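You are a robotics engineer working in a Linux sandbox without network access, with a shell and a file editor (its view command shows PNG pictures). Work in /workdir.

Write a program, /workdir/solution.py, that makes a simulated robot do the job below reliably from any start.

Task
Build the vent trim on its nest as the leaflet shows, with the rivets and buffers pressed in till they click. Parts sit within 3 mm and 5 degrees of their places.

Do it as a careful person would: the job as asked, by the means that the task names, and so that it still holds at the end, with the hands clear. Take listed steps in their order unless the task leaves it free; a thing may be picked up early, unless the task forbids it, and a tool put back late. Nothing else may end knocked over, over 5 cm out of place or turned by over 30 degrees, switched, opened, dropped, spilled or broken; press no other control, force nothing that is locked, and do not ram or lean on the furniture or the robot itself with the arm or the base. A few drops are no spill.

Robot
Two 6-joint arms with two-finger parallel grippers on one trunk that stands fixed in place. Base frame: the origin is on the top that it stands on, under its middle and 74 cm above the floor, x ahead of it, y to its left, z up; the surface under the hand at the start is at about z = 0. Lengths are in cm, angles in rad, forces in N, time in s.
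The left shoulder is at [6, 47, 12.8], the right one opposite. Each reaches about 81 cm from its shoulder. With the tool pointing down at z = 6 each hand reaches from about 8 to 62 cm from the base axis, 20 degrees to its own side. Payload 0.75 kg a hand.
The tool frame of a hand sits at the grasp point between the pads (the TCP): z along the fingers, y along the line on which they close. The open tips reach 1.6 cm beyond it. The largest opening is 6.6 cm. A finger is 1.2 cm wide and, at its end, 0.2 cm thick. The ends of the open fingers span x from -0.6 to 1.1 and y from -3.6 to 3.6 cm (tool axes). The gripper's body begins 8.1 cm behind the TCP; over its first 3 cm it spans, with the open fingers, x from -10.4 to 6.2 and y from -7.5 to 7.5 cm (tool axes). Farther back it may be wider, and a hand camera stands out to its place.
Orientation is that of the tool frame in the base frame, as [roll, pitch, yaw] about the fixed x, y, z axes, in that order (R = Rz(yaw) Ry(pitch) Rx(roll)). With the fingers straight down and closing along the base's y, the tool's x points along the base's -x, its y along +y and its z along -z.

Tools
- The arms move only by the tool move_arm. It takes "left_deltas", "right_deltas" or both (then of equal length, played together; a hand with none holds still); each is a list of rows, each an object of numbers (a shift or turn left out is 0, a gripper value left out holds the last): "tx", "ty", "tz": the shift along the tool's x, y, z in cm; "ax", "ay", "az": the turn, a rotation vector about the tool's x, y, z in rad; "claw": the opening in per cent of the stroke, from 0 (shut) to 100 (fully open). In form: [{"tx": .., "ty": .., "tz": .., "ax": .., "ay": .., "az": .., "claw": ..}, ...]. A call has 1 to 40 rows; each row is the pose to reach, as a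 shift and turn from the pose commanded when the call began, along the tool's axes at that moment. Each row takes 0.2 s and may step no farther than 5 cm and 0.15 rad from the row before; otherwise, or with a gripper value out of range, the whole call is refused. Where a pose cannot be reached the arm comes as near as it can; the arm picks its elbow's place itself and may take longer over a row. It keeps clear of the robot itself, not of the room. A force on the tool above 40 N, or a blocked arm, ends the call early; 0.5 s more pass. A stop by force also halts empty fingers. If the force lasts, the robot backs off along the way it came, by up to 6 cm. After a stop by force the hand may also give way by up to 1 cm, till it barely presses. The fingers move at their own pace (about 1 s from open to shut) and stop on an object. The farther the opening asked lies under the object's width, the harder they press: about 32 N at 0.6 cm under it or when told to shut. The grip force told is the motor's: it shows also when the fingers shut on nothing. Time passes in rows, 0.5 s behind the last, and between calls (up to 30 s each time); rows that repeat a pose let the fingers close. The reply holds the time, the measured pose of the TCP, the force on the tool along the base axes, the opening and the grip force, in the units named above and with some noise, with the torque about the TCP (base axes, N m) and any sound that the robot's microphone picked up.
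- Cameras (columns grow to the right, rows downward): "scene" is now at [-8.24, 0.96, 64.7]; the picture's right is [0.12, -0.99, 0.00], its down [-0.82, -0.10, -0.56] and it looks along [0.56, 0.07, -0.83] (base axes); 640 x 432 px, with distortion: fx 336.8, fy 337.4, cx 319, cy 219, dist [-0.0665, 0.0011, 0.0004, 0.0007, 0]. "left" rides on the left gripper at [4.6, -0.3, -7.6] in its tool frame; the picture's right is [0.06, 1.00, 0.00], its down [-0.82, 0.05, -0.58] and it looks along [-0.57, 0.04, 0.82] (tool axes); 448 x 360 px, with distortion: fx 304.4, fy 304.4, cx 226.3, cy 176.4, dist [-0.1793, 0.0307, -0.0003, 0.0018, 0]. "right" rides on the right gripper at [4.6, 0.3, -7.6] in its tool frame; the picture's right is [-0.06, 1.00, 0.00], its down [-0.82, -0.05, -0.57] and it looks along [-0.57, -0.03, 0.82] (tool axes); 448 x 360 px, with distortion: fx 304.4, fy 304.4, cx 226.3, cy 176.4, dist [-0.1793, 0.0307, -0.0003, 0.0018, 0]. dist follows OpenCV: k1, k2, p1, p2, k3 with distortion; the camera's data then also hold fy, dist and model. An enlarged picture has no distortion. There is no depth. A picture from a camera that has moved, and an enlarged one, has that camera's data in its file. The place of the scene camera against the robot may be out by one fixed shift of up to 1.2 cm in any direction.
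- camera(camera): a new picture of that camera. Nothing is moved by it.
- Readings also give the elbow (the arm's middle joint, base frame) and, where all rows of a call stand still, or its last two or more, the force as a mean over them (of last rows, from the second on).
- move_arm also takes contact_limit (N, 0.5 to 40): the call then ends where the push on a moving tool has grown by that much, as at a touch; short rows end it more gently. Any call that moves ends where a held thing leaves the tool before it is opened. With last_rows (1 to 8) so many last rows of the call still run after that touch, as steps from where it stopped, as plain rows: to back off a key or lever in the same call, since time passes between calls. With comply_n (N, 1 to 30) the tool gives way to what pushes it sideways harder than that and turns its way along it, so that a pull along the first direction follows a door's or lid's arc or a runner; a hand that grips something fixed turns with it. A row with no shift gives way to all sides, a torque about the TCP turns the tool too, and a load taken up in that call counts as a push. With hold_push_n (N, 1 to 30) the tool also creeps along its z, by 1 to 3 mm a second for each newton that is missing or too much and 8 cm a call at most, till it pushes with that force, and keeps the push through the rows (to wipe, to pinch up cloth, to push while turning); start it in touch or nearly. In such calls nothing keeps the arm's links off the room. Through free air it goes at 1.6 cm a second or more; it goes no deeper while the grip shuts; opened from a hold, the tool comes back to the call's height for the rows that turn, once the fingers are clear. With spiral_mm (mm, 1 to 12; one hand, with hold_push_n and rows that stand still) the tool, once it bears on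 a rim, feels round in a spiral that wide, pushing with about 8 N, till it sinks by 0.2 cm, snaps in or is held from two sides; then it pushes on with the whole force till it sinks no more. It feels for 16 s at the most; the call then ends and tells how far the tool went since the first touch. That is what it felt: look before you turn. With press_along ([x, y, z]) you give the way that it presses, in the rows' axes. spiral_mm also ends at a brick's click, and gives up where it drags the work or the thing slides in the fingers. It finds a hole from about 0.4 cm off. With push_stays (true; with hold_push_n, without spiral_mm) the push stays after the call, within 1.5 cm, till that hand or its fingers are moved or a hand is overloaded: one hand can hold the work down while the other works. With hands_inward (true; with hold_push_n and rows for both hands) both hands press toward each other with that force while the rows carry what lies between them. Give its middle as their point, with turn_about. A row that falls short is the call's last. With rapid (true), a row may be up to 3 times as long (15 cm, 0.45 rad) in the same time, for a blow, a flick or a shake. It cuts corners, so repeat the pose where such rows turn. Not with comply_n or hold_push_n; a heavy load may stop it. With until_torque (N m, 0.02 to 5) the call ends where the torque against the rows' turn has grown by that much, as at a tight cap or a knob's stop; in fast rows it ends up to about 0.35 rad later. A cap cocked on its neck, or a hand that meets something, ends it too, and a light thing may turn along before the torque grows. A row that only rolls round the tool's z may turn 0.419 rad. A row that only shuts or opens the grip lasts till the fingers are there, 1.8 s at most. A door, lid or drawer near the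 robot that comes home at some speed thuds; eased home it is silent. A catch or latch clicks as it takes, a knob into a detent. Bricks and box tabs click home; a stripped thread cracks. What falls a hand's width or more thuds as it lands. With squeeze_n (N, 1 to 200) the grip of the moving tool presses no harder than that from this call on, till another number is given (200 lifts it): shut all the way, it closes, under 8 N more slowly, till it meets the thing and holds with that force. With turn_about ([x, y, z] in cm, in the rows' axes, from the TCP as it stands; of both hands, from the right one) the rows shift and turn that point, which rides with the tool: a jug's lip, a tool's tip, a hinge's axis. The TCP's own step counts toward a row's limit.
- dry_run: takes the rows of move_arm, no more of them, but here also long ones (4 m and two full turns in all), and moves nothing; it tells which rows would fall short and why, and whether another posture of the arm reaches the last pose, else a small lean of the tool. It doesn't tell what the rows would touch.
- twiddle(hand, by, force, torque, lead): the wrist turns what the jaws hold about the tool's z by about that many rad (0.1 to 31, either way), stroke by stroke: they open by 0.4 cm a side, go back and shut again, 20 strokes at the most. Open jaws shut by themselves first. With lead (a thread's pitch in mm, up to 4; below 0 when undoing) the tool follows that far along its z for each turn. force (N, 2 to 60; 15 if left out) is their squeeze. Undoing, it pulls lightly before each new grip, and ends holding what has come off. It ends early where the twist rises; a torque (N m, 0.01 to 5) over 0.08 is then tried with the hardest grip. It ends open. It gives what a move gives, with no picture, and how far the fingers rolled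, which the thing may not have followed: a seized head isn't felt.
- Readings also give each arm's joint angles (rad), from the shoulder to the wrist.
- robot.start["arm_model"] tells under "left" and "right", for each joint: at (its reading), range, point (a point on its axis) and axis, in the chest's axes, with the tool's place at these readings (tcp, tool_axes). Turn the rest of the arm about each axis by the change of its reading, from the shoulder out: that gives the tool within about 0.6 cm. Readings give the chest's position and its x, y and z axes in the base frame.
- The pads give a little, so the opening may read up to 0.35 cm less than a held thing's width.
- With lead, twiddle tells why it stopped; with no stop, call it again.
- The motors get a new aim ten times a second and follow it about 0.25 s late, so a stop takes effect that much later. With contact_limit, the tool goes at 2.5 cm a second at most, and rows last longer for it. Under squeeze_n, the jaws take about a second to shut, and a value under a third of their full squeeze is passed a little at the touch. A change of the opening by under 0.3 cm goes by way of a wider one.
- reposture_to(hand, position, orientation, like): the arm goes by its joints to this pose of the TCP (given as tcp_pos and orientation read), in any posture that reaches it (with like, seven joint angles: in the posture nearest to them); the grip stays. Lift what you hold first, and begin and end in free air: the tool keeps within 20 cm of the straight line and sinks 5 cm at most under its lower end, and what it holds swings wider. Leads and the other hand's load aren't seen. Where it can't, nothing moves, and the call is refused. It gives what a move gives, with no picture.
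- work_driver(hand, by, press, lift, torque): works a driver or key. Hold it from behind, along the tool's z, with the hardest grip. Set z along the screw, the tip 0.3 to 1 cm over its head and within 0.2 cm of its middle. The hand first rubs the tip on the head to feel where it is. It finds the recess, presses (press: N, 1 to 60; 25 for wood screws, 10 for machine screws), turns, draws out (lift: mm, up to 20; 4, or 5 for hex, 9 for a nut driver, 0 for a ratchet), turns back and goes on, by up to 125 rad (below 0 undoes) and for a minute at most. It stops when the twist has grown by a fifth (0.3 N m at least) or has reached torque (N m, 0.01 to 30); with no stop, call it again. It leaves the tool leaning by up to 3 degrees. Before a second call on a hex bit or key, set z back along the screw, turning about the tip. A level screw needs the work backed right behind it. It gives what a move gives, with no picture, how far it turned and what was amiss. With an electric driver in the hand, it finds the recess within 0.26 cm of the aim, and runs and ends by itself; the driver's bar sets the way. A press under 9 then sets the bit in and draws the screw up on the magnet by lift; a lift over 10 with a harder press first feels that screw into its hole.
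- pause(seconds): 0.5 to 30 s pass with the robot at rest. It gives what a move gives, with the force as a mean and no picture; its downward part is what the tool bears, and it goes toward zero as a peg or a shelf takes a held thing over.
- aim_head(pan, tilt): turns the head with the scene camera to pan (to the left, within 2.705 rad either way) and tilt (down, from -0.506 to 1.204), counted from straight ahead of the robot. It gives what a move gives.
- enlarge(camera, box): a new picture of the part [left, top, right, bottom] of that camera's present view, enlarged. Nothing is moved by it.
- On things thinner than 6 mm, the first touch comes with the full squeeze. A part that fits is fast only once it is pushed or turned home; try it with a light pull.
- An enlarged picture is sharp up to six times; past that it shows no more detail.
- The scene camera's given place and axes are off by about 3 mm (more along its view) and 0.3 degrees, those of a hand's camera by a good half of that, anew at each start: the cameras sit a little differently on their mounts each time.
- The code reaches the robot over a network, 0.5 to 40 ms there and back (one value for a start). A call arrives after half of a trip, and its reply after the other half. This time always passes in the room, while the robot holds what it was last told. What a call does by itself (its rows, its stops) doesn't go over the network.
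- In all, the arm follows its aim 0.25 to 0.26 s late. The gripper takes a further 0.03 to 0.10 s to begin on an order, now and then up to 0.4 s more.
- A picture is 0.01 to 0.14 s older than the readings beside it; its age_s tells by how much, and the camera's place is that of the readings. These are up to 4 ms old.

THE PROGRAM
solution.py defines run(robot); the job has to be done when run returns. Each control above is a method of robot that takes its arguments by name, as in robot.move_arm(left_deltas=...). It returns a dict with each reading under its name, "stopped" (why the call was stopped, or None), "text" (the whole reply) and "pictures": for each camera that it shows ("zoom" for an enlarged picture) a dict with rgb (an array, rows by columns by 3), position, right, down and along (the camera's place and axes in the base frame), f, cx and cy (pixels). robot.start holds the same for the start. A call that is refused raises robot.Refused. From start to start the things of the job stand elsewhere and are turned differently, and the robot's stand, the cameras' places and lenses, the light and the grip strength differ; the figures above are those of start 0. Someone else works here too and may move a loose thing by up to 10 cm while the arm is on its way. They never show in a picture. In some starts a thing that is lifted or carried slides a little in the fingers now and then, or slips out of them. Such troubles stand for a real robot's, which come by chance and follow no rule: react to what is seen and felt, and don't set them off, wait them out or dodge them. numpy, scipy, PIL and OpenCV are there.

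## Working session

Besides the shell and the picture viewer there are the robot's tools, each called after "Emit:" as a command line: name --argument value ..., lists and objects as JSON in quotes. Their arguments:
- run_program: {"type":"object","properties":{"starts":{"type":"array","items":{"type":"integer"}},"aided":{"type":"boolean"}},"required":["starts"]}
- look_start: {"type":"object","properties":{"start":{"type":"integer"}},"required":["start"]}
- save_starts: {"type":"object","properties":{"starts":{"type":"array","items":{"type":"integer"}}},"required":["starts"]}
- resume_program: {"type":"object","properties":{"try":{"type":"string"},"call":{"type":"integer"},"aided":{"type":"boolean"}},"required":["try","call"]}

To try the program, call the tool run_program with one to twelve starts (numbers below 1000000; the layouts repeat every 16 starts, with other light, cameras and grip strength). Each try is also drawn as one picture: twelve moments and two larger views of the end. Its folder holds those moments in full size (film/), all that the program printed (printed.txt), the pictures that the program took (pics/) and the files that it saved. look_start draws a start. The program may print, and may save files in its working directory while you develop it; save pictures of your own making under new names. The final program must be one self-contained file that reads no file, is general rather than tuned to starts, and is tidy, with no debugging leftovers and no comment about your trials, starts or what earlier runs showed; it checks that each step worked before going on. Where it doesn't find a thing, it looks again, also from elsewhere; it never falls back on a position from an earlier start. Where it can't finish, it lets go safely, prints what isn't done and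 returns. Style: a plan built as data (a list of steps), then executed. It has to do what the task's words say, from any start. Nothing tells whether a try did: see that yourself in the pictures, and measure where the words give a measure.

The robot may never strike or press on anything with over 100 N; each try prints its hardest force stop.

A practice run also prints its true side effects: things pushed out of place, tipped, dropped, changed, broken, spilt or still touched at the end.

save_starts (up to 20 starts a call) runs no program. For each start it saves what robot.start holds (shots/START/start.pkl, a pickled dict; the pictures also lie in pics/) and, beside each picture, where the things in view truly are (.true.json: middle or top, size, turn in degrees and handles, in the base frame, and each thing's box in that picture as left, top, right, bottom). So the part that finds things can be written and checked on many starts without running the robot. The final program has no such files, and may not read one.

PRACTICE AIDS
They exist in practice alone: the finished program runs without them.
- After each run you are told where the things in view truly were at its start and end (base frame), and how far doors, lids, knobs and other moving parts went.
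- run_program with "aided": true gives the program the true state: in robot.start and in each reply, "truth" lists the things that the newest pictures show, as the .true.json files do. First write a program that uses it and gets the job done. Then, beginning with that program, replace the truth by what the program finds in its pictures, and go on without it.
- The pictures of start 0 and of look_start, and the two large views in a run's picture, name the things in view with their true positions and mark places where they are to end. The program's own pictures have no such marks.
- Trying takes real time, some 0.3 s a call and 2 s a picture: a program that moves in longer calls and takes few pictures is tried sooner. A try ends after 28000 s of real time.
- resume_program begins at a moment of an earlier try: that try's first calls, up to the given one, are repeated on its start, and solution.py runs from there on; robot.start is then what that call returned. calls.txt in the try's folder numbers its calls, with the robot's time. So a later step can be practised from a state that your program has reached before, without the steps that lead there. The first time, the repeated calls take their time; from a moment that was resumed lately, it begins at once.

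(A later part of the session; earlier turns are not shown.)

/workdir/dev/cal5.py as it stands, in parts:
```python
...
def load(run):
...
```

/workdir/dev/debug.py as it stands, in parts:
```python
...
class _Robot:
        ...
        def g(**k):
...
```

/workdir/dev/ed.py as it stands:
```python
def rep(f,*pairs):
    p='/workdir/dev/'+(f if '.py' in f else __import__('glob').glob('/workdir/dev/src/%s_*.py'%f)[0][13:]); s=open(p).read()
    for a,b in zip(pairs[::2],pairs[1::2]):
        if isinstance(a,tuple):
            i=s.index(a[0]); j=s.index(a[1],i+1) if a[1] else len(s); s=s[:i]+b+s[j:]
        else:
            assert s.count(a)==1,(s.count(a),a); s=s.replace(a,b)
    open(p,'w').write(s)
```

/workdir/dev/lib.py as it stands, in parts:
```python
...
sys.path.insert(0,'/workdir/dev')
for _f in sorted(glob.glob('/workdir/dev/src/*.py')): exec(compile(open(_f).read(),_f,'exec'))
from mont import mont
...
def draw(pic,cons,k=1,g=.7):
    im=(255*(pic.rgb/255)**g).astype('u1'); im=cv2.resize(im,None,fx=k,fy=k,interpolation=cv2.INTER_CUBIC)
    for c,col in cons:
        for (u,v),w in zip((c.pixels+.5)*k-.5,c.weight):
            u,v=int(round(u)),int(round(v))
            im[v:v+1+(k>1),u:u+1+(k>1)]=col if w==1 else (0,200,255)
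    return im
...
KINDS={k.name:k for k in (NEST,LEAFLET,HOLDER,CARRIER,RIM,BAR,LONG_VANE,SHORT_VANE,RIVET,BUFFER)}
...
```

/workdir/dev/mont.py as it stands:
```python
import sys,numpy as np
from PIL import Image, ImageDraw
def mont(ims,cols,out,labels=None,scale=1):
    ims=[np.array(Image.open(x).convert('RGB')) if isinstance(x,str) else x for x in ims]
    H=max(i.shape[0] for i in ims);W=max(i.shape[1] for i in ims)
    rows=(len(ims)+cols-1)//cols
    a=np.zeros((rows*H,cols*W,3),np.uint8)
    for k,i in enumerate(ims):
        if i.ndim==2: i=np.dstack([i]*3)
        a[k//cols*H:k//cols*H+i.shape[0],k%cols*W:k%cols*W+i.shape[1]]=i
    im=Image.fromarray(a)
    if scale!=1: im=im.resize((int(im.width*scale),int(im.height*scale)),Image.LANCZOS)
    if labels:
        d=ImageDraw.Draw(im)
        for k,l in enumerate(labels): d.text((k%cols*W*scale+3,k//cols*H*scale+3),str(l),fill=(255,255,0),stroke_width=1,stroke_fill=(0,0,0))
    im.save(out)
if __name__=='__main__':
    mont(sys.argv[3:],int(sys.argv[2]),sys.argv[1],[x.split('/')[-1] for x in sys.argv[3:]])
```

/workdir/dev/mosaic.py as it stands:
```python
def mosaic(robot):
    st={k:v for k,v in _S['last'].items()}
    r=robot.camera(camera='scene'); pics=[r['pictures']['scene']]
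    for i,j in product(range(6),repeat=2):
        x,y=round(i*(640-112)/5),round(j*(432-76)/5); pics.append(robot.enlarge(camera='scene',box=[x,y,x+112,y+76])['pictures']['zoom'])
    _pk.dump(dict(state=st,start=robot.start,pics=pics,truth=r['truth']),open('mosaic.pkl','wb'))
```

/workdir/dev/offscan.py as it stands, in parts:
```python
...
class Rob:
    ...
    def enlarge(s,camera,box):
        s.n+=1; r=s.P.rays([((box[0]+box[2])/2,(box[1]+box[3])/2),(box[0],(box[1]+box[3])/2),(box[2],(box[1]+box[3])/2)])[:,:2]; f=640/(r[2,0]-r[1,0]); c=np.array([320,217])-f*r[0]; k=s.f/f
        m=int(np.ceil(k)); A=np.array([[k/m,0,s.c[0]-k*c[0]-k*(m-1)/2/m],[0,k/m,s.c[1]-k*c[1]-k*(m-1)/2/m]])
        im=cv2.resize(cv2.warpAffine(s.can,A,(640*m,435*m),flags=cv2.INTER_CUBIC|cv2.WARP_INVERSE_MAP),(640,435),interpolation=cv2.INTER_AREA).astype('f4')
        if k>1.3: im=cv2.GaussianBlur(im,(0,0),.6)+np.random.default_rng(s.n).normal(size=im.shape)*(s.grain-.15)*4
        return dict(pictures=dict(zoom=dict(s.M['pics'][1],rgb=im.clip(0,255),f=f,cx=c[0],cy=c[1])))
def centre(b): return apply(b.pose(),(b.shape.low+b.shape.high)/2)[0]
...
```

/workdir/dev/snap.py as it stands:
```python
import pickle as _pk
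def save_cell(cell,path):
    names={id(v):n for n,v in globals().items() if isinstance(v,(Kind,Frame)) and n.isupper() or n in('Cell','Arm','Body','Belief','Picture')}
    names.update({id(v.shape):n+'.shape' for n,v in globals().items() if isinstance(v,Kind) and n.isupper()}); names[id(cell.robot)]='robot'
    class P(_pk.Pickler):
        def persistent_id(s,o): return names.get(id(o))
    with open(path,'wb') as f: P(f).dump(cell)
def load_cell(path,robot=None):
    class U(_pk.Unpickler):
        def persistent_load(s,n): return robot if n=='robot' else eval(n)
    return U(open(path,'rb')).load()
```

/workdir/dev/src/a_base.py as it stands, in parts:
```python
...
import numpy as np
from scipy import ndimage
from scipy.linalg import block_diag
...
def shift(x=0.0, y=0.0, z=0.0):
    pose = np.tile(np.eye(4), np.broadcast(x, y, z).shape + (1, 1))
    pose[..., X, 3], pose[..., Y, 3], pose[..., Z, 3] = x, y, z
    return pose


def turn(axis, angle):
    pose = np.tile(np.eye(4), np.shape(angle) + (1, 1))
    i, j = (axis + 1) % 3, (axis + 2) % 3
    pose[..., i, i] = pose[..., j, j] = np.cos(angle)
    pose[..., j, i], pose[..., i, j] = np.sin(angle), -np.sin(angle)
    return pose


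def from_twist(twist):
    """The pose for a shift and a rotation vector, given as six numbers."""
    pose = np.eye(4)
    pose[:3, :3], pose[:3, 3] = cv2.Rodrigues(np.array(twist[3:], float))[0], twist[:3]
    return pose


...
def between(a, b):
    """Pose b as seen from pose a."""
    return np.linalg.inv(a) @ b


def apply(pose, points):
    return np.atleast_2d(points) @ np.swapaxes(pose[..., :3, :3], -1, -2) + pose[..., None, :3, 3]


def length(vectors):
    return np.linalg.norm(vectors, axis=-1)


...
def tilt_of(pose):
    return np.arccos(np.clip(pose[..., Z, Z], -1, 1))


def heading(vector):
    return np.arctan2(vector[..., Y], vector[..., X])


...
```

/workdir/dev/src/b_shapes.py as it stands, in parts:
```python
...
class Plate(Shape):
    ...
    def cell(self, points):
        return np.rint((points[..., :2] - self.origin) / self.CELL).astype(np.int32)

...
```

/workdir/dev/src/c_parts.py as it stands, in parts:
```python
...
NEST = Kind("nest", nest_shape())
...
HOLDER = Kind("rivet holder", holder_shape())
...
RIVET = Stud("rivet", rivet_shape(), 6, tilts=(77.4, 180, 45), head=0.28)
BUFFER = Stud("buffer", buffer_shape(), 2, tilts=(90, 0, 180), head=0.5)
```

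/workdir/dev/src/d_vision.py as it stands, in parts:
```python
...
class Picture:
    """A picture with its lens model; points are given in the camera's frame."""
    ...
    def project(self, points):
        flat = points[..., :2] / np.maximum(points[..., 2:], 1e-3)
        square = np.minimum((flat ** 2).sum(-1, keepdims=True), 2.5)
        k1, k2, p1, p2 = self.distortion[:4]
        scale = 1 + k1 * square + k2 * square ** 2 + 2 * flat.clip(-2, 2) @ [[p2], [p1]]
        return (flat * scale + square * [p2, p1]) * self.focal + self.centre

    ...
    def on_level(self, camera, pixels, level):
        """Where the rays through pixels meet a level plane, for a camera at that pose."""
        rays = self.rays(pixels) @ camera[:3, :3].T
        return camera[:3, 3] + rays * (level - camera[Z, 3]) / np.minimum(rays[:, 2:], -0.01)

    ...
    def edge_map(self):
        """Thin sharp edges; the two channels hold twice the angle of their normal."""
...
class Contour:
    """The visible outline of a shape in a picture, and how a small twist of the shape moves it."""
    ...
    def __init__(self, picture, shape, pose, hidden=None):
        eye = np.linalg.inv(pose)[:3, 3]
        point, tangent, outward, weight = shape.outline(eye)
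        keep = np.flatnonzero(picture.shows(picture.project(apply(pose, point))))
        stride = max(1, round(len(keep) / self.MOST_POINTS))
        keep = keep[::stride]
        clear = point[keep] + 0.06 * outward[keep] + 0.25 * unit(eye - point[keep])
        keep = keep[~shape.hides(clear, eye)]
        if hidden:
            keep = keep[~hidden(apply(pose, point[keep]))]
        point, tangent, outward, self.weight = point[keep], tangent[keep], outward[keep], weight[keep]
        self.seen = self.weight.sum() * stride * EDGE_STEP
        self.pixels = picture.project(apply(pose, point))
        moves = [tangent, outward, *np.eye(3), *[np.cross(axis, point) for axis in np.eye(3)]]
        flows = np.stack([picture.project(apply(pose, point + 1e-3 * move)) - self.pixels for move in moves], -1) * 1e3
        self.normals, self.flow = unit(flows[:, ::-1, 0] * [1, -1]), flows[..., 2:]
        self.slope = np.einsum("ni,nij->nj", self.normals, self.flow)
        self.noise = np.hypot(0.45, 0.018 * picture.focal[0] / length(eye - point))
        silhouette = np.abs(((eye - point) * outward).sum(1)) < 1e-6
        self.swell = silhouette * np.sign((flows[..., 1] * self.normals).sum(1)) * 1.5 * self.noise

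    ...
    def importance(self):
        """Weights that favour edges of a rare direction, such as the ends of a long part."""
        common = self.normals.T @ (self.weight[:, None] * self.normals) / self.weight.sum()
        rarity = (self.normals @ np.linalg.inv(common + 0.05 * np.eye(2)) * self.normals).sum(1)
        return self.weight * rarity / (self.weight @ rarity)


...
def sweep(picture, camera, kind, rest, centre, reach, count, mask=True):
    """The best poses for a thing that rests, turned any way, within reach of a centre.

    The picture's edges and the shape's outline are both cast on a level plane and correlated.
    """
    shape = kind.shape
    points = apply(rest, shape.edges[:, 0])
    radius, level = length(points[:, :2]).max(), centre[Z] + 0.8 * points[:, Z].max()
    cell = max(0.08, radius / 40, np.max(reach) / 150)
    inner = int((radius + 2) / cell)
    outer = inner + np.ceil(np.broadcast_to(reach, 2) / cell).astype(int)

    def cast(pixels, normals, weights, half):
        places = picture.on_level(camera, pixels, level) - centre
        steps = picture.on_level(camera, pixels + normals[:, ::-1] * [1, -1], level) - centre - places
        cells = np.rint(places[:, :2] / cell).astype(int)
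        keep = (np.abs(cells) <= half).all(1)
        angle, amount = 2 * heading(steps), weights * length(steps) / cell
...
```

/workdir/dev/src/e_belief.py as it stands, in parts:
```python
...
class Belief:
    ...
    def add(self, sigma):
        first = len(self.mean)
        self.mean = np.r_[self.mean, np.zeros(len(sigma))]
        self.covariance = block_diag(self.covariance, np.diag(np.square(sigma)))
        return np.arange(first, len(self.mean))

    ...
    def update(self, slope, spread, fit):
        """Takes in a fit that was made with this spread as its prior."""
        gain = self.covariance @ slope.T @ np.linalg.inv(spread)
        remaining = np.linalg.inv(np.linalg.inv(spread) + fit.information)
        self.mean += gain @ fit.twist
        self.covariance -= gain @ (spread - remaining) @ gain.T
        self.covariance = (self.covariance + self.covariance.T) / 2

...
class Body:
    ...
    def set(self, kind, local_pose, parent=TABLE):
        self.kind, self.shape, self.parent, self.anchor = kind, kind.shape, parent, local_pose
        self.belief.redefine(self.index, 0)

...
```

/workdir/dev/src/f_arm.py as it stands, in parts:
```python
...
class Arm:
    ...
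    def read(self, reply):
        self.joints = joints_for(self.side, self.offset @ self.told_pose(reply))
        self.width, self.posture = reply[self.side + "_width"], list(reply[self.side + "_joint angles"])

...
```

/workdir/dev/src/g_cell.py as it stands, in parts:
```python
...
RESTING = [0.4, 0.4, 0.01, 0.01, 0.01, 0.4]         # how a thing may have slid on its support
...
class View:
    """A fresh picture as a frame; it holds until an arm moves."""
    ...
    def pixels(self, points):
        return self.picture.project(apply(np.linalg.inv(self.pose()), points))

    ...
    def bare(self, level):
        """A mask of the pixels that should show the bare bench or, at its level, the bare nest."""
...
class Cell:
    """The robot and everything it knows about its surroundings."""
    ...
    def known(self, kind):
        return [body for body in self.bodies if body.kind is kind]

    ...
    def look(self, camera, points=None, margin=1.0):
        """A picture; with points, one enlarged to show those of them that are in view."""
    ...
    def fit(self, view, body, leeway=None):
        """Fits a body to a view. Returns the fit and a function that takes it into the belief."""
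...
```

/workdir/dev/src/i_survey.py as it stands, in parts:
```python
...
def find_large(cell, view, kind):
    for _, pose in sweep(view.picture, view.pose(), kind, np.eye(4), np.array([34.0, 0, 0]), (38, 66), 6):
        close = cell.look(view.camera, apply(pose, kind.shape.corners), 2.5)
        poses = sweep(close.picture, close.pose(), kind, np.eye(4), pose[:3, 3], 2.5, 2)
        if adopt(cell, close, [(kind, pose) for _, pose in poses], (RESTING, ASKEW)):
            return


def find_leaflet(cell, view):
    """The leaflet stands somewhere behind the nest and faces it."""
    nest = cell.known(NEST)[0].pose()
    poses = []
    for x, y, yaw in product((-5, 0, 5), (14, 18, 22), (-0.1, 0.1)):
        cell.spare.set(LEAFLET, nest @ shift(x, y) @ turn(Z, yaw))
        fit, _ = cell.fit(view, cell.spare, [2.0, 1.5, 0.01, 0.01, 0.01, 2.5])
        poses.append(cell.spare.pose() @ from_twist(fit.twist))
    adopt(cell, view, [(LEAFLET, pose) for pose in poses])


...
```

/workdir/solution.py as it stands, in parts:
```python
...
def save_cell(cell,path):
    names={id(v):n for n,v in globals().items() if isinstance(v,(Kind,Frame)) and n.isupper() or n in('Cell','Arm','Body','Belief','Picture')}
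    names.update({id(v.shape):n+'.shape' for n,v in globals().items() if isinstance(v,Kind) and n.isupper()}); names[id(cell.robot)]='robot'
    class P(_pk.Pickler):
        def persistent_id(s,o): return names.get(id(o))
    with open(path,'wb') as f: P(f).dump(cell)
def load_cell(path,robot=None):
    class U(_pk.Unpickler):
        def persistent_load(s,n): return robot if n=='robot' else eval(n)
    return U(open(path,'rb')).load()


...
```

Emit:
run_program --starts '[42,43,44,45,46,47]' --aided true

```text
start 42: the program ran to its end; ended at 19 s after 43 calls; force stops 0; side effects: none; picture: runs/018_start42/film.png
truly, at the start (base frame, cm): trim carrier middle [18.7, 31.1, 0.9], turned -5.0 degrees; red rim middle [45.1, 36.1, 0.6], turned -81.0 degrees; closing bar middle [13.8, 6.3, 0.6], turned -45.0 degrees; short vane middle [33.6, -37.2, 0.8], turned 175.0 degrees; long vane middle [50.5, -45.4, 0.8], turned 124.0 degrees; long vane middle [30.9, -24.3, 0.8], turned -115.0 degrees; short vane middle [26.1, -44.6, 0.8], turned 63.0 degrees; push rivet middle [60.0, -23.8, 0.5], turned -107.0 degrees; push rivet middle [28.8, -33.1, 0.5], turned -127.0 degrees; push rivet middle [43.8, -16.0, 0.5], turned 115.0 degrees; push rivet middle [50.3, -6.3, 0.5], turned -144.0 degrees; push rivet middle [18.8, -15.0, 0.5], turned -37.0 degrees; push rivet middle [29.7, -18.4, 0.5], turned 114.0 degrees; rubber buffer middle [51.6, 0.7, 0.7], turned -93.0 degrees; rubber buffer middle [60.6, -27.5, 1.2], turned 142.0 degrees; rivet holder middle [42.0, -29.0, 0.8], turned -90.0 degrees
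truly, at the end (base frame, cm): trim carrier middle [18.7, 31.1, 0.9], turned -5.0 degrees; red rim middle [45.1, 36.1, 0.6], turned -81.0 degrees; closing bar middle [13.8, 6.3, 0.6], turned -45.0 degrees; short vane middle [33.6, -37.2, 0.8], turned 175.0 degrees; long vane middle [50.5, -45.4, 0.8], turned 124.0 degrees; long vane middle [30.9, -24.3, 0.8], turned -115.0 degrees; short vane middle [26.1, -44.6, 0.8], turned 63.0 degrees; push rivet middle [60.0, -23.8, 0.5], turned -107.0 degrees; push rivet middle [28.8, -33.1, 0.5], turned -127.0 degrees; push rivet middle [43.8, -16.0, 0.5], turned 115.0 degrees; push rivet middle [50.3, -6.3, 0.5], turned -144.0 degrees; push rivet middle [18.8, -15.0, 0.5], turned -37.0 degrees; push rivet middle [29.7, -18.4, 0.5], turned 114.0 degrees; rubber buffer middle [51.6, 0.7, 0.7], turned -93.0 degrees; rubber buffer middle [60.6, -27.5, 1.2], turned 142.0 degrees; rivet holder middle [42.0, -29.0, 0.8], turned -90.0 degrees

start 43: the program ran to its end; ended at 19 s after 43 calls; force stops 0; side effects: none; picture: runs/018_start43/film.png
truly, at the start (base frame, cm): trim carrier middle [25.1, 37.0, 0.9], turned 115.0 degrees; red rim middle [47.4, 39.5, 0.6], turned 96.0 degrees; closing bar middle [19.0, 10.1, 0.6], turned -111.0 degrees; short vane middle [33.5, -23.1, 0.8], turned 180.0 degrees; long vane middle [27.1, -39.7, 0.8], turned 141.0 degrees; long vane middle [26.2, -23.0, 0.8], turned -47.0 degrees; short vane middle [17.5, -7.3, 0.8], turned -24.0 degrees; push rivet middle [13.7, -17.1, 0.5], turned -50.0 degrees; push rivet middle [8.7, -30.2, 0.5], turned 97.0 degrees; push rivet middle [49.2, -16.6, 0.5], turned 49.0 degrees; push rivet middle [44.0, -19.0, 0.5],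 turned -84.0 degrees; push rivet middle [23.4, -9.1, 0.5], turned -2.0 degrees; push rivet middle [50.2, -22.1, 0.5], turned 10.0 degrees; rubber buffer middle [32.6, -30.6, 1.2], turned -7.0 degrees; rubber buffer middle [39.7, -41.3, 1.2], turned -77.0 degrees; rivet holder middle [42.0, -29.0, 0.8], turned -90.0 degrees
truly, at the end (base frame, cm): trim carrier middle [25.1, 37.0, 0.9], turned 115.0 degrees; red rim middle [47.4, 39.5, 0.6], turned 96.0 degrees; closing bar middle [19.0, 10.1, 0.6], turned -111.0 degrees; short vane middle [33.5, -23.1, 0.8], turned 180.0 degrees; long vane middle [27.1, -39.7, 0.8], turned 141.0 degrees; long vane middle [26.2, -23.0, 0.8], turned -47.0 degrees; short vane middle [17.5, -7.3, 0.8], turned -24.0 degrees; push rivet middle [13.7, -17.1, 0.5], turned -50.0 degrees; push rivet middle [8.7, -30.2, 0.5], turned 97.0 degrees; push rivet middle [49.2, -16.6, 0.5], turned 49.0 degrees; push rivet middle [44.0, -19.0, 0.5], turned -84.0 degrees; push rivet middle [23.4, -9.1, 0.5], turned -2.0 degrees; push rivet middle [50.2, -22.1, 0.5], turned 10.0 degrees; rubber buffer middle [32.6, -30.6, 1.2], turned -7.0 degrees; rubber buffer middle [39.7, -41.3, 1.2], turned -77.0 degrees; rivet holder middle [42.0, -29.0, 0.8], turned -90.0 degrees

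start 44: the program ran to its end; ended at 20 s after 43 calls; force stops 0; side effects: none; picture: runs/018_start44/film.png
truly, at the start (base frame, cm): trim carrier middle [24.7, 38.8, 0.9], turned 70.0 degrees; red rim middle [46.0, 38.4, 0.6], turned -86.0 degrees; closing bar middle [15.0, -16.8, 0.6], turned -102.0 degrees; short vane middle [7.0, -31.5, 0.8], turned -7.0 degrees; long vane middle [36.8, -45.2, 0.8], turned 34.0 degrees; long vane middle [22.9, -17.8, 0.8], turned 5.0 degrees; short vane middle [28.4, -18.7, 0.8], turned 23.0 degrees; push rivet middle [23.2, -4.9, 0.5], turned 58.0 degrees; push rivet middle [60.0, -26.2, 0.5], turned 111.0 degrees; push rivet middle [46.6, -7.3, 1.1], turned 139.0 degrees; push rivet middle [60.0, -31.4, 0.5], turned -145.0 degrees; push rivet middle [49.7, 13.3, 0.5], turned -114.0 degrees; push rivet middle [48.5, -17.2, 0.5], turned -100.0 degrees; rubber buffer middle [67.2, -33.1, 1.2], turned 137.0 degrees; rubber buffer middle [34.1, -32.9, 1.2], turned 158.0 degrees; rivet holder middle [42.0, -29.0, 0.8], turned -90.0 degrees
truly, at the end (base frame, cm): trim carrier middle [24.7, 38.8, 0.9], turned 70.0 degrees; red rim middle [46.0, 38.4, 0.6], turned -86.0 degrees; closing bar middle [15.0, -16.8, 0.6], turned -102.0 degrees; short vane middle [7.0, -31.5, 0.8], turned -7.0 degrees; long vane middle [36.8, -45.2, 0.8], turned 34.0 degrees; long vane middle [22.9, -17.8, 0.8], turned 5.0 degrees; short vane middle [28.4, -18.7, 0.8], turned 23.0 degrees; push rivet middle [23.2, -4.9, 0.5], turned 58.0 degrees; push rivet middle [60.0, -26.2, 0.5], turned 111.0 degrees; push rivet middle [46.6, -7.3, 1.1], turned 139.0 degrees; push rivet middle [60.0, -31.4, 0.5], turned -145.0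 degrees; push rivet middle [49.7, 13.3, 0.5], turned -114.0 degrees; push rivet middle [48.5, -17.2, 0.5], turned -100.0 degrees; rubber buffer middle [67.2, -33.1, 1.2], turned 137.0 degrees; rubber buffer middle [34.1, -32.9, 1.2], turned 158.0 degrees; rivet holder middle [42.0, -29.0, 0.8], turned -90.0 degrees

start 45: the program ran to its end; ended at 18 s after 43 calls; force stops 0; side effects: none; picture: runs/018_start45/film.png
truly, at the start (base frame, cm): trim carrier middle [12.8, 20.5, 0.9], turned 21.0 degrees; red rim middle [58.5, 21.5, 0.6], turned -15.0 degrees; closing bar middle [16.0, -3.7, 0.6], turned -172.0 degrees; short vane middle [15.5, -14.6, 0.8], turned 95.0 degrees; long vane middle [32.1, -39.8, 0.8], turned -34.0 degrees; long vane middle [31.3, -51.9, 0.8], turned 77.0 degrees; short vane middle [51.4, -53.3, 0.8], turned 19.0 degrees; push rivet middle [23.2, -20.8, 0.5], turned 21.0 degrees; push rivet middle [13.7, -22.7, 0.5], turned 100.0 degrees; push rivet middle [20.4, -32.8, 0.5], turned -152.0 degrees; push rivet middle [33.9, -58.2, 0.5], turned -135.0 degrees; push rivet middle [46.8, -5.7, 0.5], turned 20.0 degrees; push rivet middle [24.5, -29.2, 0.5], turned 94.0 degrees; rubber buffer middle [29.8, -30.4, 1.2], turned -8.0 degrees; rubber buffer middle [25.5, -43.6, 1.2], turned 65.0 degrees; rivet holder middle [42.0, -39.0, 0.8], turned -90.0 degrees
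truly, at the end (base frame, cm): trim carrier middle [12.8, 20.5, 0.9], turned 21.0 degrees; red rim middle [58.5, 21.5, 0.6], turned -15.0 degrees; closing bar middle [16.0, -3.7, 0.6], turned -172.0 degrees; short vane middle [15.5, -14.6, 0.8], turned 95.0 degrees; long vane middle [32.1, -39.8, 0.8], turned -34.0 degrees; long vane middle [31.3, -51.9, 0.8], turned 77.0 degrees; short vane middle [51.4, -53.3, 0.8], turned 19.0 degrees; push rivet middle [23.2, -20.8, 0.5], turned 21.0 degrees; push rivet middle [13.7, -22.7, 0.5], turned 100.0 degrees; push rivet middle [20.4, -32.8, 0.5], turned -152.0 degrees; push rivet middle [33.9, -58.2, 0.5], turned -135.0 degrees; push rivet middle [46.8, -5.7, 0.5], turned 20.0 degrees; push rivet middle [24.5, -29.2, 0.5], turned 94.0 degrees; rubber buffer middle [29.8, -30.4, 1.2], turned -8.0 degrees; rubber buffer middle [25.5, -43.6, 1.2], turned 65.0 degrees; rivet holder middle [42.0, -39.0, 0.8], turned -90.0 degrees

start 46: the program ran to its end; ended at 19 s after 43 calls; force stops 0; side effects: none; picture: runs/018_start46/film.png
truly, at the start (base frame, cm): trim carrier middle [5.0, 24.8, 0.9], turned 160.0 degrees; red rim middle [57.9, 29.7, 0.6], turned -85.0 degrees; closing bar middle [13.9, -1.6, 0.6], turned -89.0 degrees; short vane middle [48.5, -12.2, 0.8], turned 0.0 degrees; long vane middle [47.1, -37.0, 0.8], turned -167.0 degrees; long vane middle [4.2, -16.4, 0.8], turned -110.0 degrees; short vane middle [23.8, -46.9, 0.8], turned 35.0 degrees; push rivet middle [14.8, -21.0, 0.5], turned 157.0 degrees; push rivet middle [40.6, -52.7, 0.5], turned -96.0 degrees; push rivet middle [15.3, -38.6, 0.5], turned 78.0 degrees; push rivet middle [21.3, -33.2, 0.5], turned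 -168.0 degrees; push rivet middle [32.7, -21.7, 1.4], turned 34.0 degrees; push rivet middle [44.4, -4.9, 0.5], turned 144.0 degrees; rubber buffer middle [59.4, -42.6, 1.2], turned 112.0 degrees; rubber buffer middle [34.6, -47.5, 1.2], turned 97.0 degrees; rivet holder middle [37.0, -34.0, 0.8], turned -90.0 degrees
truly, at the end (base frame, cm): trim carrier middle [5.0, 24.8, 0.9], turned 160.0 degrees; red rim middle [57.9, 29.7, 0.6], turned -85.0 degrees; closing bar middle [13.9, -1.6, 0.6], turned -89.0 degrees; short vane middle [48.5, -12.2, 0.8], turned 0.0 degrees; long vane middle [47.1, -37.0, 0.8], turned -167.0 degrees; long vane middle [4.2, -16.4, 0.8], turned -110.0 degrees; short vane middle [23.8, -46.9, 0.8], turned 35.0 degrees; push rivet middle [14.8, -21.0, 0.5], turned 157.0 degrees; push rivet middle [40.6, -52.7, 0.5], turned -96.0 degrees; push rivet middle [15.3, -38.6, 0.5], turned 78.0 degrees; push rivet middle [21.3, -33.2, 0.5], turned -168.0 degrees; push rivet middle [32.7, -21.7, 1.4], turned 34.0 degrees; push rivet middle [44.4, -4.9, 0.5], turned 144.0 degrees; rubber buffer middle [59.4, -42.6, 1.2], turned 112.0 degrees; rubber buffer middle [34.6, -47.5, 1.2], turned 97.0 degrees; rivet holder middle [37.0, -34.0, 0.8], turned -90.0 degrees

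start 47: the program ran to its end; ended at 19 s after 43 calls; force stops 0; side effects: none; picture: runs/018_start47/film.png
truly, at the start (base frame, cm): trim carrier middle [17.0, 19.6, 0.9], turned 76.0 degrees; red rim middle [41.2, 23.5, 0.6], turned -99.0 degrees; closing bar middle [15.5, -9.8, 0.6], turned -23.0 degrees; short vane middle [51.1, -13.8, 0.8], turned -175.0 degrees; long vane middle [60.4, -42.4, 0.8], turned 82.0 degrees; long vane middle [46.9, -59.4, 0.8], turned -70.0 degrees; short vane middle [26.2, -28.1, 0.8], turned 63.0 degrees; push rivet middle [27.1, -2.1, 1.1], turned -54.0 degrees; push rivet middle [36.9, -52.9, 0.5], turned 39.0 degrees; push rivet middle [31.1, -42.3, 0.5], turned 133.0 degrees; push rivet middle [9.5, -23.3, 0.5], turned 65.0 degrees; push rivet middle [33.8, -28.6, 0.5], turned 76.0 degrees; push rivet middle [19.3, -56.7, 0.5], turned 126.0 degrees; rubber buffer middle [11.9, -31.1, 1.2], turned -83.0 degrees; rubber buffer middle [52.0, -48.6, 1.2], turned -166.0 degrees; rivet holder middle [42.0, -39.0, 0.8], turned -90.0 degrees
truly, at the end (base frame, cm): trim carrier middle [17.0, 19.6, 0.9], turned 76.0 degrees; red rim middle [41.2, 23.5, 0.6], turned -99.0 degrees; closing bar middle [15.5, -9.8, 0.6], turned -23.0 degrees; short vane middle [51.1, -13.8, 0.8], turned -175.0 degrees; long vane middle [60.4, -42.4, 0.8], turned 82.0 degrees; long vane middle [46.9, -59.4, 0.8], turned -70.0 degrees; short vane middle [26.2, -28.1, 0.8], turned 63.0 degrees; push rivet middle [27.1, -2.1, 1.1], turned -54.0 degrees; push rivet middle [36.9, -52.9, 0.5], turned 39.0 degrees; push rivet middle [31.1, -42.3, 0.5], turned 133.0 degrees; push rivet middle [9.5, -23.3, 0.5], turned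 65.0 degrees; push rivet middle [33.8, -28.6, 0.5], turned 76.0 degrees; push rivet middle [19.3, -56.7, 0.5], turned 126.0 degrees; rubber buffer middle [11.9, -31.1, 1.2], turned -83.0 degrees; rubber buffer middle [52.0, -48.6, 1.2], turned -166.0 degrees; rivet holder middle [42.0, -39.0, 0.8], turned -90.0 degrees
```

```bash
cd /workdir/dev; export OMP_NUM_THREADS=1 OPENBLAS_NUM_THREADS=1; cat > /tmp/s.py <<'E'
import sys; sys.path.insert(0,'/workdir/dev')
from offscan import *
runs=[f.split('/')[-2] for f in sorted(glob.glob('/workdir/runs/*/mosaic.pkl')) if '014_' not in f]
ims=[];L=[]
for run in runs:
    R=Rob(run); cell=Cell(R)
    for t in R.M['truth']:
        if t['name']=='push rivet':
            v=cell.look('scene',np.array([t['centre']])); u=v.pixels(np.array([t['centre']]))[0]
            ims.append(cv2.getRectSubPix(v.picture.rgb.astype('u1'),(130,110),tuple(u))); L.append('%s %.0f,%.0f'%(run[-2:],*t['centre'][:2]))
print(runs,len(ims)); mont(ims,12,'/tmp/a.png',L,1)
E
python3 /tmp/s.py & python3 -m cProfile -o /tmp/prof offscan.py /tmp/b.png 018_start42; wait; python3 -c "
import pstats;pstats.Stats('/tmp/prof').sort_stats('cumtime').print_stats(28)" | grep -E "src|cv2|built" | cut -c1-130 | sed 's#/workdir/dev/src/##'
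```

```text
['011_start32', '012_start33', '012_start34', '013_start35', '015_start36', '015_start37', '016_start38', '016_start39', '016_start40', '016_start41', '018_start42', '018_start43', '018_start44', '018_start45', '018_start46', '018_start47'] 96
018_start42  nes88 lea66 riv98 car83 rim78 clo74 lon73 lon80 sho85 sho76 buf77(tilt 90/0) buf76(FALSE [ 60. -27.]) riv64 riv79 riv71(tilt 45/77) riv75(tilt 45/77) buf88 MISSED [('push rivet', [43.8, -16.0, 0.5]), ('push rivet', [29.7, -18.4, 0.5])] t 11+250 pics 46
    433/1    0.008    0.000  266.336  266.336 {built-in method builtins.exec}
        1    0.005    0.005  250.170  250.170 i_survey.py:106(scan)
       25    0.019    0.001  227.218    9.089 i_survey.py:84(identify)
      273    2.177    0.008  211.485    0.775 d_vision.py:171(sweep)
    10386    3.417    0.000   60.554    0.006 d_vision.py:89(__init__)
      332    0.010    0.000   35.021    0.105 g_cell.py:144(fit)
      332    0.272    0.001   33.931    0.102 d_vision.py:143(fit_shape)
       41    0.008    0.000   33.315    0.813 i_survey.py:21(adopt)
        4    0.001    0.000   26.450    6.613 i_survey.py:44(find_large)
     1375    8.786    0.006   20.667    0.015 g_cell.py:35(hidden)
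    25459    2.787    0.000   18.626    0.001 b_shapes.py:44(hides)
      332    4.613    0.014   15.986    0.048 d_vision.py:121(rough_twist)
    10387    6.337    0.001   15.227    0.001 b_shapes.py:54(outline)
       46    0.103    0.002   11.290    0.245 g_cell.py:55(bare)
     1328    0.019    0.000    9.768    0.007 g_cell.py:149(<lambda>)
   103923    7.234    0.000    9.407    0.000 d_vision.py:19(project)
    10467    7.158    0.001    8.662    0.001 b_shapes.py:154(inside)
     9326    1.580    0.000    8.578    0.001 d_vision.py:183(cast)
   178700    0.475    0.000    8.213    0.000 a_base.py:59(length)
   236952    3.892    0.000    5.517    0.000 a_base.py:55(apply)
    18980    0.909    0.000    4.829    0.000 d_vision.py:31(on_level)
```

View /tmp/a.png

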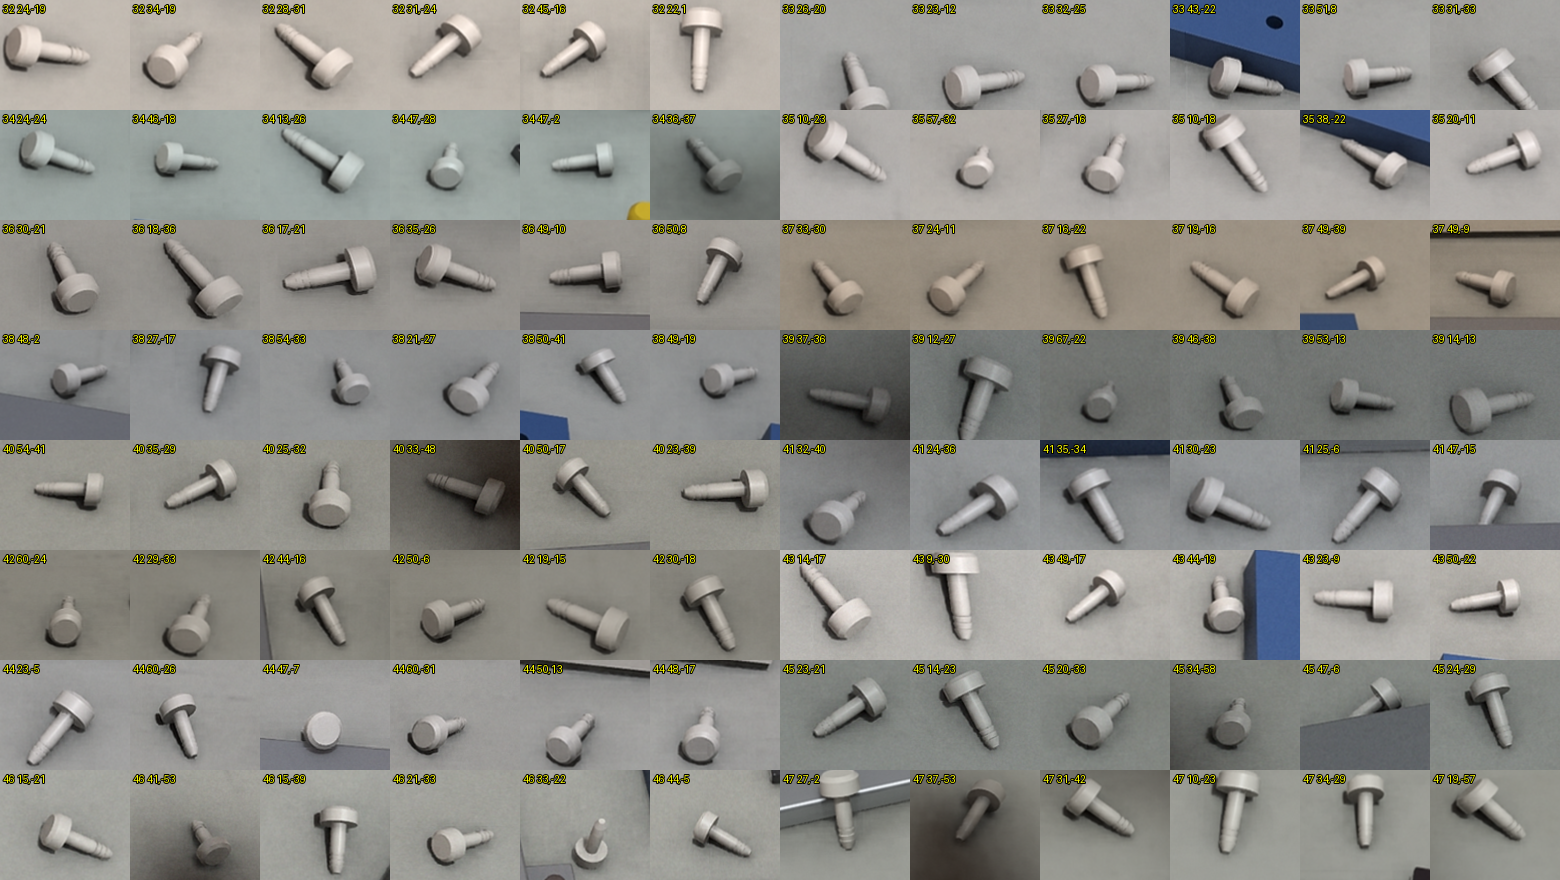

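```bash
cd /workdir/dev; export OMP_NUM_THREADS=1 OPENBLAS_NUM_THREADS=1; cat > /tmp/e.py <<'E'
import sys; sys.path.insert(0,'/workdir/dev')
from ed import rep
rep('a','from scipy import ndimage','from scipy import fft, ndimage')
rep('d',('    inner = int((radius + 2) / cell)','    poses = []'),
'''    span = np.ceil(np.broadcast_to(reach, 2) / cell).astype(int)
    half = span + int((radius + 1.5) / cell)
    size = [fft.next_fast_len(2 * cells + 1) for cells in half]

    def cast(pixels, normals, weights, origin):
        places = picture.on_level(camera, pixels, level) - centre
        steps = picture.on_level(camera, pixels + normals[:, ::-1] * [1, -1], level) - centre - places
        cells = np.rint(places[:, :2] / cell).astype(int)
        keep = (np.abs(cells) <= half).all(1)
        grid = np.zeros(size, np.complex64)
        np.add.at(grid, tuple((cells[keep] + origin).T), (np.exp(2j * heading(steps)) * weights * length(steps))[keep])
        return grid / np.float32(cell)

    rows, columns = np.nonzero(picture.edge_map.any(-1) & mask)
    edges = picture.edge_map[rows, columns]
    normals = np.c_[np.cos(heading(edges) / 2), np.sin(heading(edges) / 2)]
    field = 3 * ndimage.gaussian_filter(cast(np.c_[columns, rows], normals, length(edges), half), 1.1)
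    field = fft.fft2(field / np.maximum(np.abs(field), 1))
    found = []
    alike = len(kind.symmetries) if abs(rest[Z, Z]) > 0.99 else 1
    for yaw in np.arange(0, 2 * np.pi / alike, 2.2 * cell / radius):
        pose = shift(*centre) @ turn(Z, yaw) @ rest
        contour = Contour(picture, shape, between(camera, pose))
        if len(contour.pixels) >= 15:
            template = cast(contour.pixels, contour.normals, contour.importance(), half - span)
            scores = fft.ifft2(field * fft.fft2(template).conj()).real[:2 * span[X] + 1, :2 * span[Y] + 1]
            best = np.unravel_index(scores.argmax(), scores.shape)
            found.append((scores[best] / np.abs(template).sum(), shift(*(best - span) * cell) @ pose))
''',
'''        flows = np.stack([picture.project(apply(pose, point + 1e-3 * move)) - self.pixels for move in moves], -1) * 1e3
''','''        flows = (picture.project(apply(pose, [point + 1e-3 * move for move in moves])) - self.pixels).transpose(1, 2, 0) * 1e3
''')
E
python3 /tmp/e.py; cat > studs.py <<'E'
# builds a test set of enlarged views of studs
from offscan import *
runs=[f.split('/')[-2] for f in sorted(glob.glob('/workdir/runs/*/mosaic.pkl')) if '014_' not in f]
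S=[];ims=[];L=[]
for run in runs:
    R=Rob(run); cell=Cell(R); [a.read(R.M['state']) for a in cell.arms.values()]; t0=time.time()
    for k in (NEST,HOLDER): find_large(cell,cell.look('scene'),k)
    h=cell.known(HOLDER)[0]; off=(centre(h)-[t for t in R.M['truth'] if 'holder' in t['name']][0]['centre'])*[1,1,0]
    print(run,off,'%.1f'%(time.time()-t0),end='; ',flush=True)
    for t in R.M['truth']:
        k={'push rivet':RIVET,'rubber buffer':BUFFER}.get(t['name'])
        if k:
            c=np.array(t['centre'])+off; v=cell.look('scene',c[None]); u=v.pixels(c[None])[0]
            d=R.enlarge('scene',[0,0,107,72])['pictures']['zoom']; d.update(rgb=v.picture.rgb.astype('u1'),f=v.picture.focal[0],cx=v.picture.centre[0],cy=v.picture.centre[1])
            S.append(dict(run=run,t=t,c=c,data=d,kind=k.name))
            if k is BUFFER: ims.append(cv2.getRectSubPix(v.picture.rgb.astype('u1'),(130,110),tuple(u))); L.append('%s t%d'%(run[-2:],t['tilt']))
    save_cell(cell,'/workdir/runs/%s/cell0.pkl'%run)
pickle.dump(S,open('/tmp/studs.pkl','wb')); mont(ims,11,'/tmp/a.png',L,1)
E
cat >> lib.py <<'E'
E
python3 - <<'E'
import os; os.chdir('/workdir/dev')
exec(open('studs.py').read())
E
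```

```text
011_start32 [ 0.105  0.397 -0.   ] 5.5; 012_start33 [-1.137 -0.789 -0.   ] 5.1; 012_start34 [ 0.527  0.214 -0.   ] 6.2; 013_start35 [ 0.418 -0.163 -0.   ] 6.6; 015_start36 [ 0.315 -0.032 -0.   ] 5.4; 015_start37 [-0.469  0.409 -0.   ] 4.0; 016_start38 [ 0.562 -0.643 -0.   ] 4.1; 016_start39 [-0.488 -0.342 -0.   ] 4.2; 016_start40 [ 0.426  0.126 -0.   ] 4.2; 016_start41 [-0.494  0.09  -0.   ] 4.2; 018_start42 [-0.531 -0.089 -0.   ] 3.8; 018_start43 [ 0.39   0.394 -0.   ] 4.1; 018_start44 [-0.73   0.397 -0.   ] 4.3; 018_start45 [ 0.219 -0.23  -0.   ] 5.3; 018_start46 [-0.769 -0.363 -0.   ] 4.3; 018_start47 [ 0.762 -0.177 -0.   ] 3.6; 
```

View /tmp/a.png

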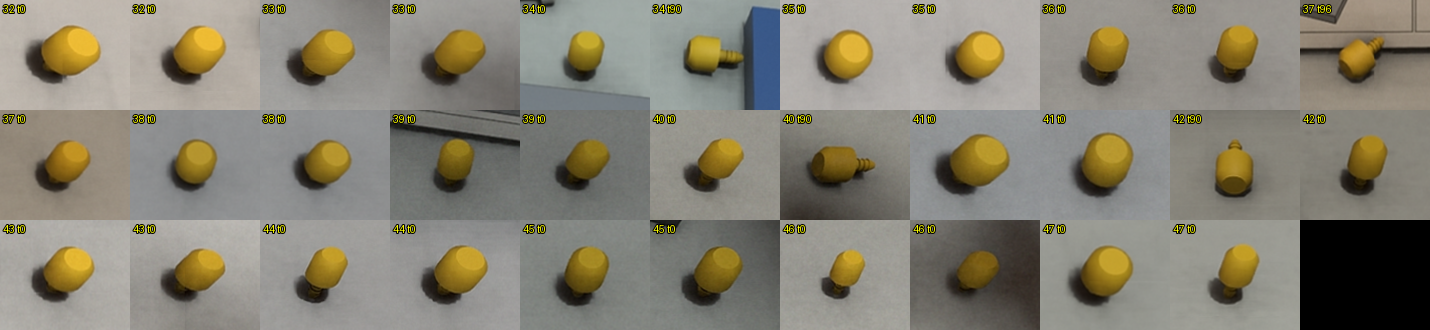

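```bash
cd /workdir/dev; export OMP_NUM_THREADS=1 OPENBLAS_NUM_THREADS=1; cat > st2.py <<'E'
from lib import *
cv2.setNumThreads(1)
import multiprocessing as mp
S=pickle.load(open('/tmp/studs.pkl','rb'))
def setup(s):
    cell=load_cell('/workdir/runs/%s/cell0.pkl'%s['run']); return cell,View(cell,'scene',Picture(s['data']))
def good(s,k,P):
    ax=(turn(Z,np.radians(s['t']['yaw']-90))@turn(Y,np.radians(s['t']['tilt'])))[:3,Z]
    return bool(length((apply(P,(k.shape.low+k.shape.high)/2)[0]-s['c'])[:2])<1.0 and abs(np.degrees(tilt_of(P))-s['t']['tilt'])<12), float(np.degrees(np.arccos(np.clip(ax@P[:3,Z],-1,1))))
def one(i):
    s=S[i]; cell,v=setup(s); k=KINDS[s['kind']]; bare=v.bare(0); out=[]; t=time.time()
    for r,rest in enumerate(k.rests):
        for sc,P in sweep(v.picture,v.pose(),k,rest,np.r_[s['c'][:2],0],2,3,bare):
            cell.spare.set(k,P); f=cell.fit(v,cell.spare,RESTING)[0]; Q=P@from_twist(f.twist)
            out.append(dict(rest=r,score=sc,sup=f.support,seen=f.seen,P=Q,P0=P,good=good(s,k,Q)))
    return out,time.time()-t
if __name__=='__main__':
    with mp.Pool(2) as p: O=p.map(one,range(len(S)))
    pickle.dump([o for o,_ in O],open('/tmp/st2.pkl','wb')); print(np.mean([t for _,t in O]))
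E
python3 st2.py; cat > /tmp/s.py <<'E'
import sys; sys.path.insert(0,'/workdir/dev')
from st2 import *
O=pickle.load(open('/tmp/st2.pkl','rb')); ims=[];L=[];sups=[]
for i,(s,o) in enumerate(zip(S,O)):
    key=lambda h:(h['sup']-.5)*h['seen']**.5
    b=max(o,key=key); g=[h for h in o if h['good'][0]]; g=max(g,key=key) if g else None
    if g: sups.append(g['sup'])
    if b is not g or b['sup']<.68:
        cell,v=setup(s); k=KINDS[s['kind']]; u=v.pixels(s['c'][None])[0]
        cs=[(Contour(v.picture,k.shape,between(v.pose(),h['P'])),c) for h,c in ((b,(255,0,0)),(g,(0,255,0))) if h]
        ims.append(cv2.getRectSubPix(draw(v.picture,cs,2),(220,200),tuple(2*u))); L.append('%d r%d %.2f/%.2f g %s'%(i,b['rest'],b['sup'],b['score'],g and '%.2f/%.2f'%(g['sup'],g['score'])))
print(len(ims),np.percentile(sups,[5,25,50,75,95])); mont(ims[:42],7,'/tmp/a.png',L,1)
E
python3 /tmp/s.py
```

```text
0.9930874593555927
68 [0.552 0.614 0.681 0.775 0.887]
```

View /tmp/a.png

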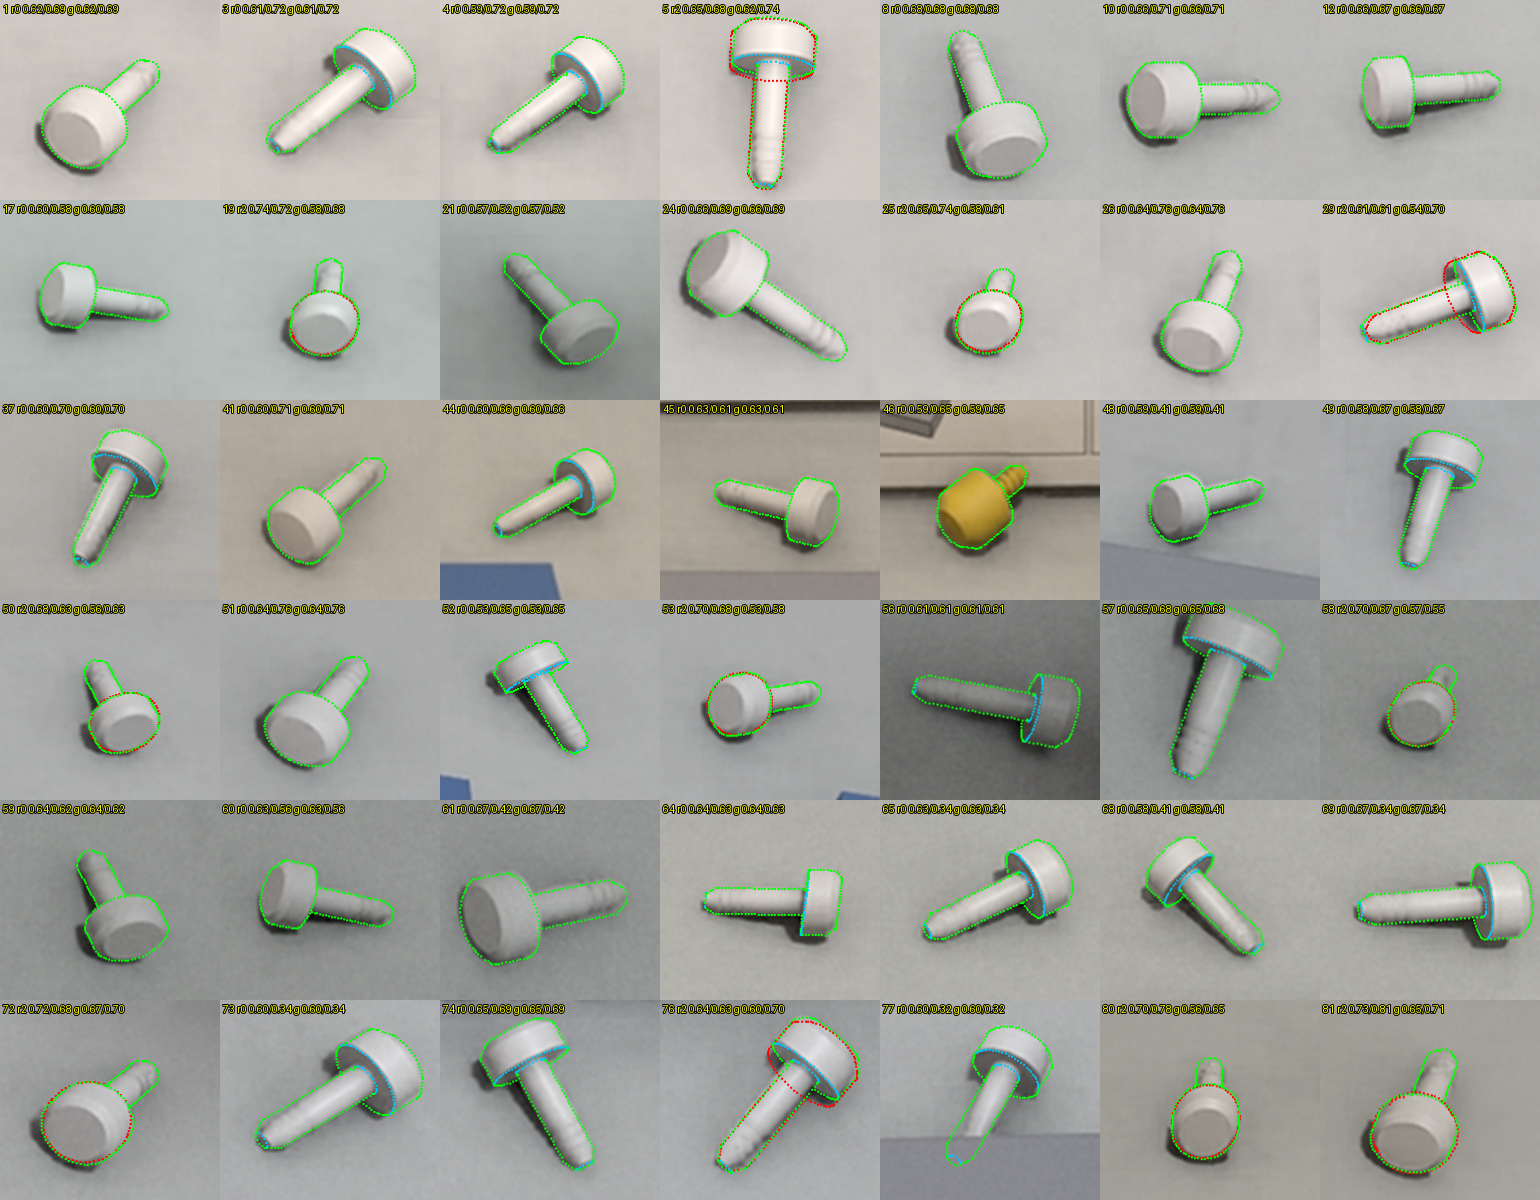

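```bash
cd /workdir/runs; for r in 016_start38 016_start39 016_start40 016_start41; do grep -E "see s (rivet[0-9]|buffer|leaflet)|not adopted" $r/out.txt | head -9 | awk '{printf "%s %s %s; ",$4,$5,$7}'; echo; grep -E "see [lr] rivet[0-9]" $r/out.txt | head -12 | awk '{printf "%s %s; ",$4,$7}'; echo; done
```

```text
adopted rivet 'push; adopted rivet 'push; adopted rivet 'push; s rivet8 0.65; adopted rivet 'push; adopted rivet 'push; s buffer12 0.94; s buffer15 0.89; s rivet10 0.53; 
r 0.74; r 0.70; r 0.69; r 0.74; l 0.80; r 0.75; l 0.84; r 0.71; l 0.88; r 0.77; l 0.92; r 0.95; 
adopted rivet 'push; s rivet8 0.65; adopted rivet 'push; adopted rivet 'push; s rivet10 0.65; s rivet13 0.68; s buffer14 0.79; s buffer15 0.82; s rivet13 0.92; 
r 0.82; r 0.88; r 0.80; r 0.73; l 0.80; r 0.76; l 0.75; r 0.66; r 0.79; l 0.77; r 0.90; l 0.92; 
s leaflet1 0.65; s rivet9 0.73; s rivet10 0.65; s rivet11 0.70; s rivet12 0.74; adopted rivet 'push; s rivet13 0.67; s buffer15 0.82; s buffer16 0.79; 

s rivet8 0.66; s rivet9 0.63; s rivet10 0.68; s rivet11 0.74; s rivet12 0.67; adopted rivet 'push; s buffer13 0.83; s buffer15 0.96; s rivet11 0.53; 
r 0.57; r 0.67; r 0.61; l 0.78; r 0.70; l 0.84; r 0.66; l 0.86; r 0.75; l 0.87; r 0.89; r 0.98; 
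```

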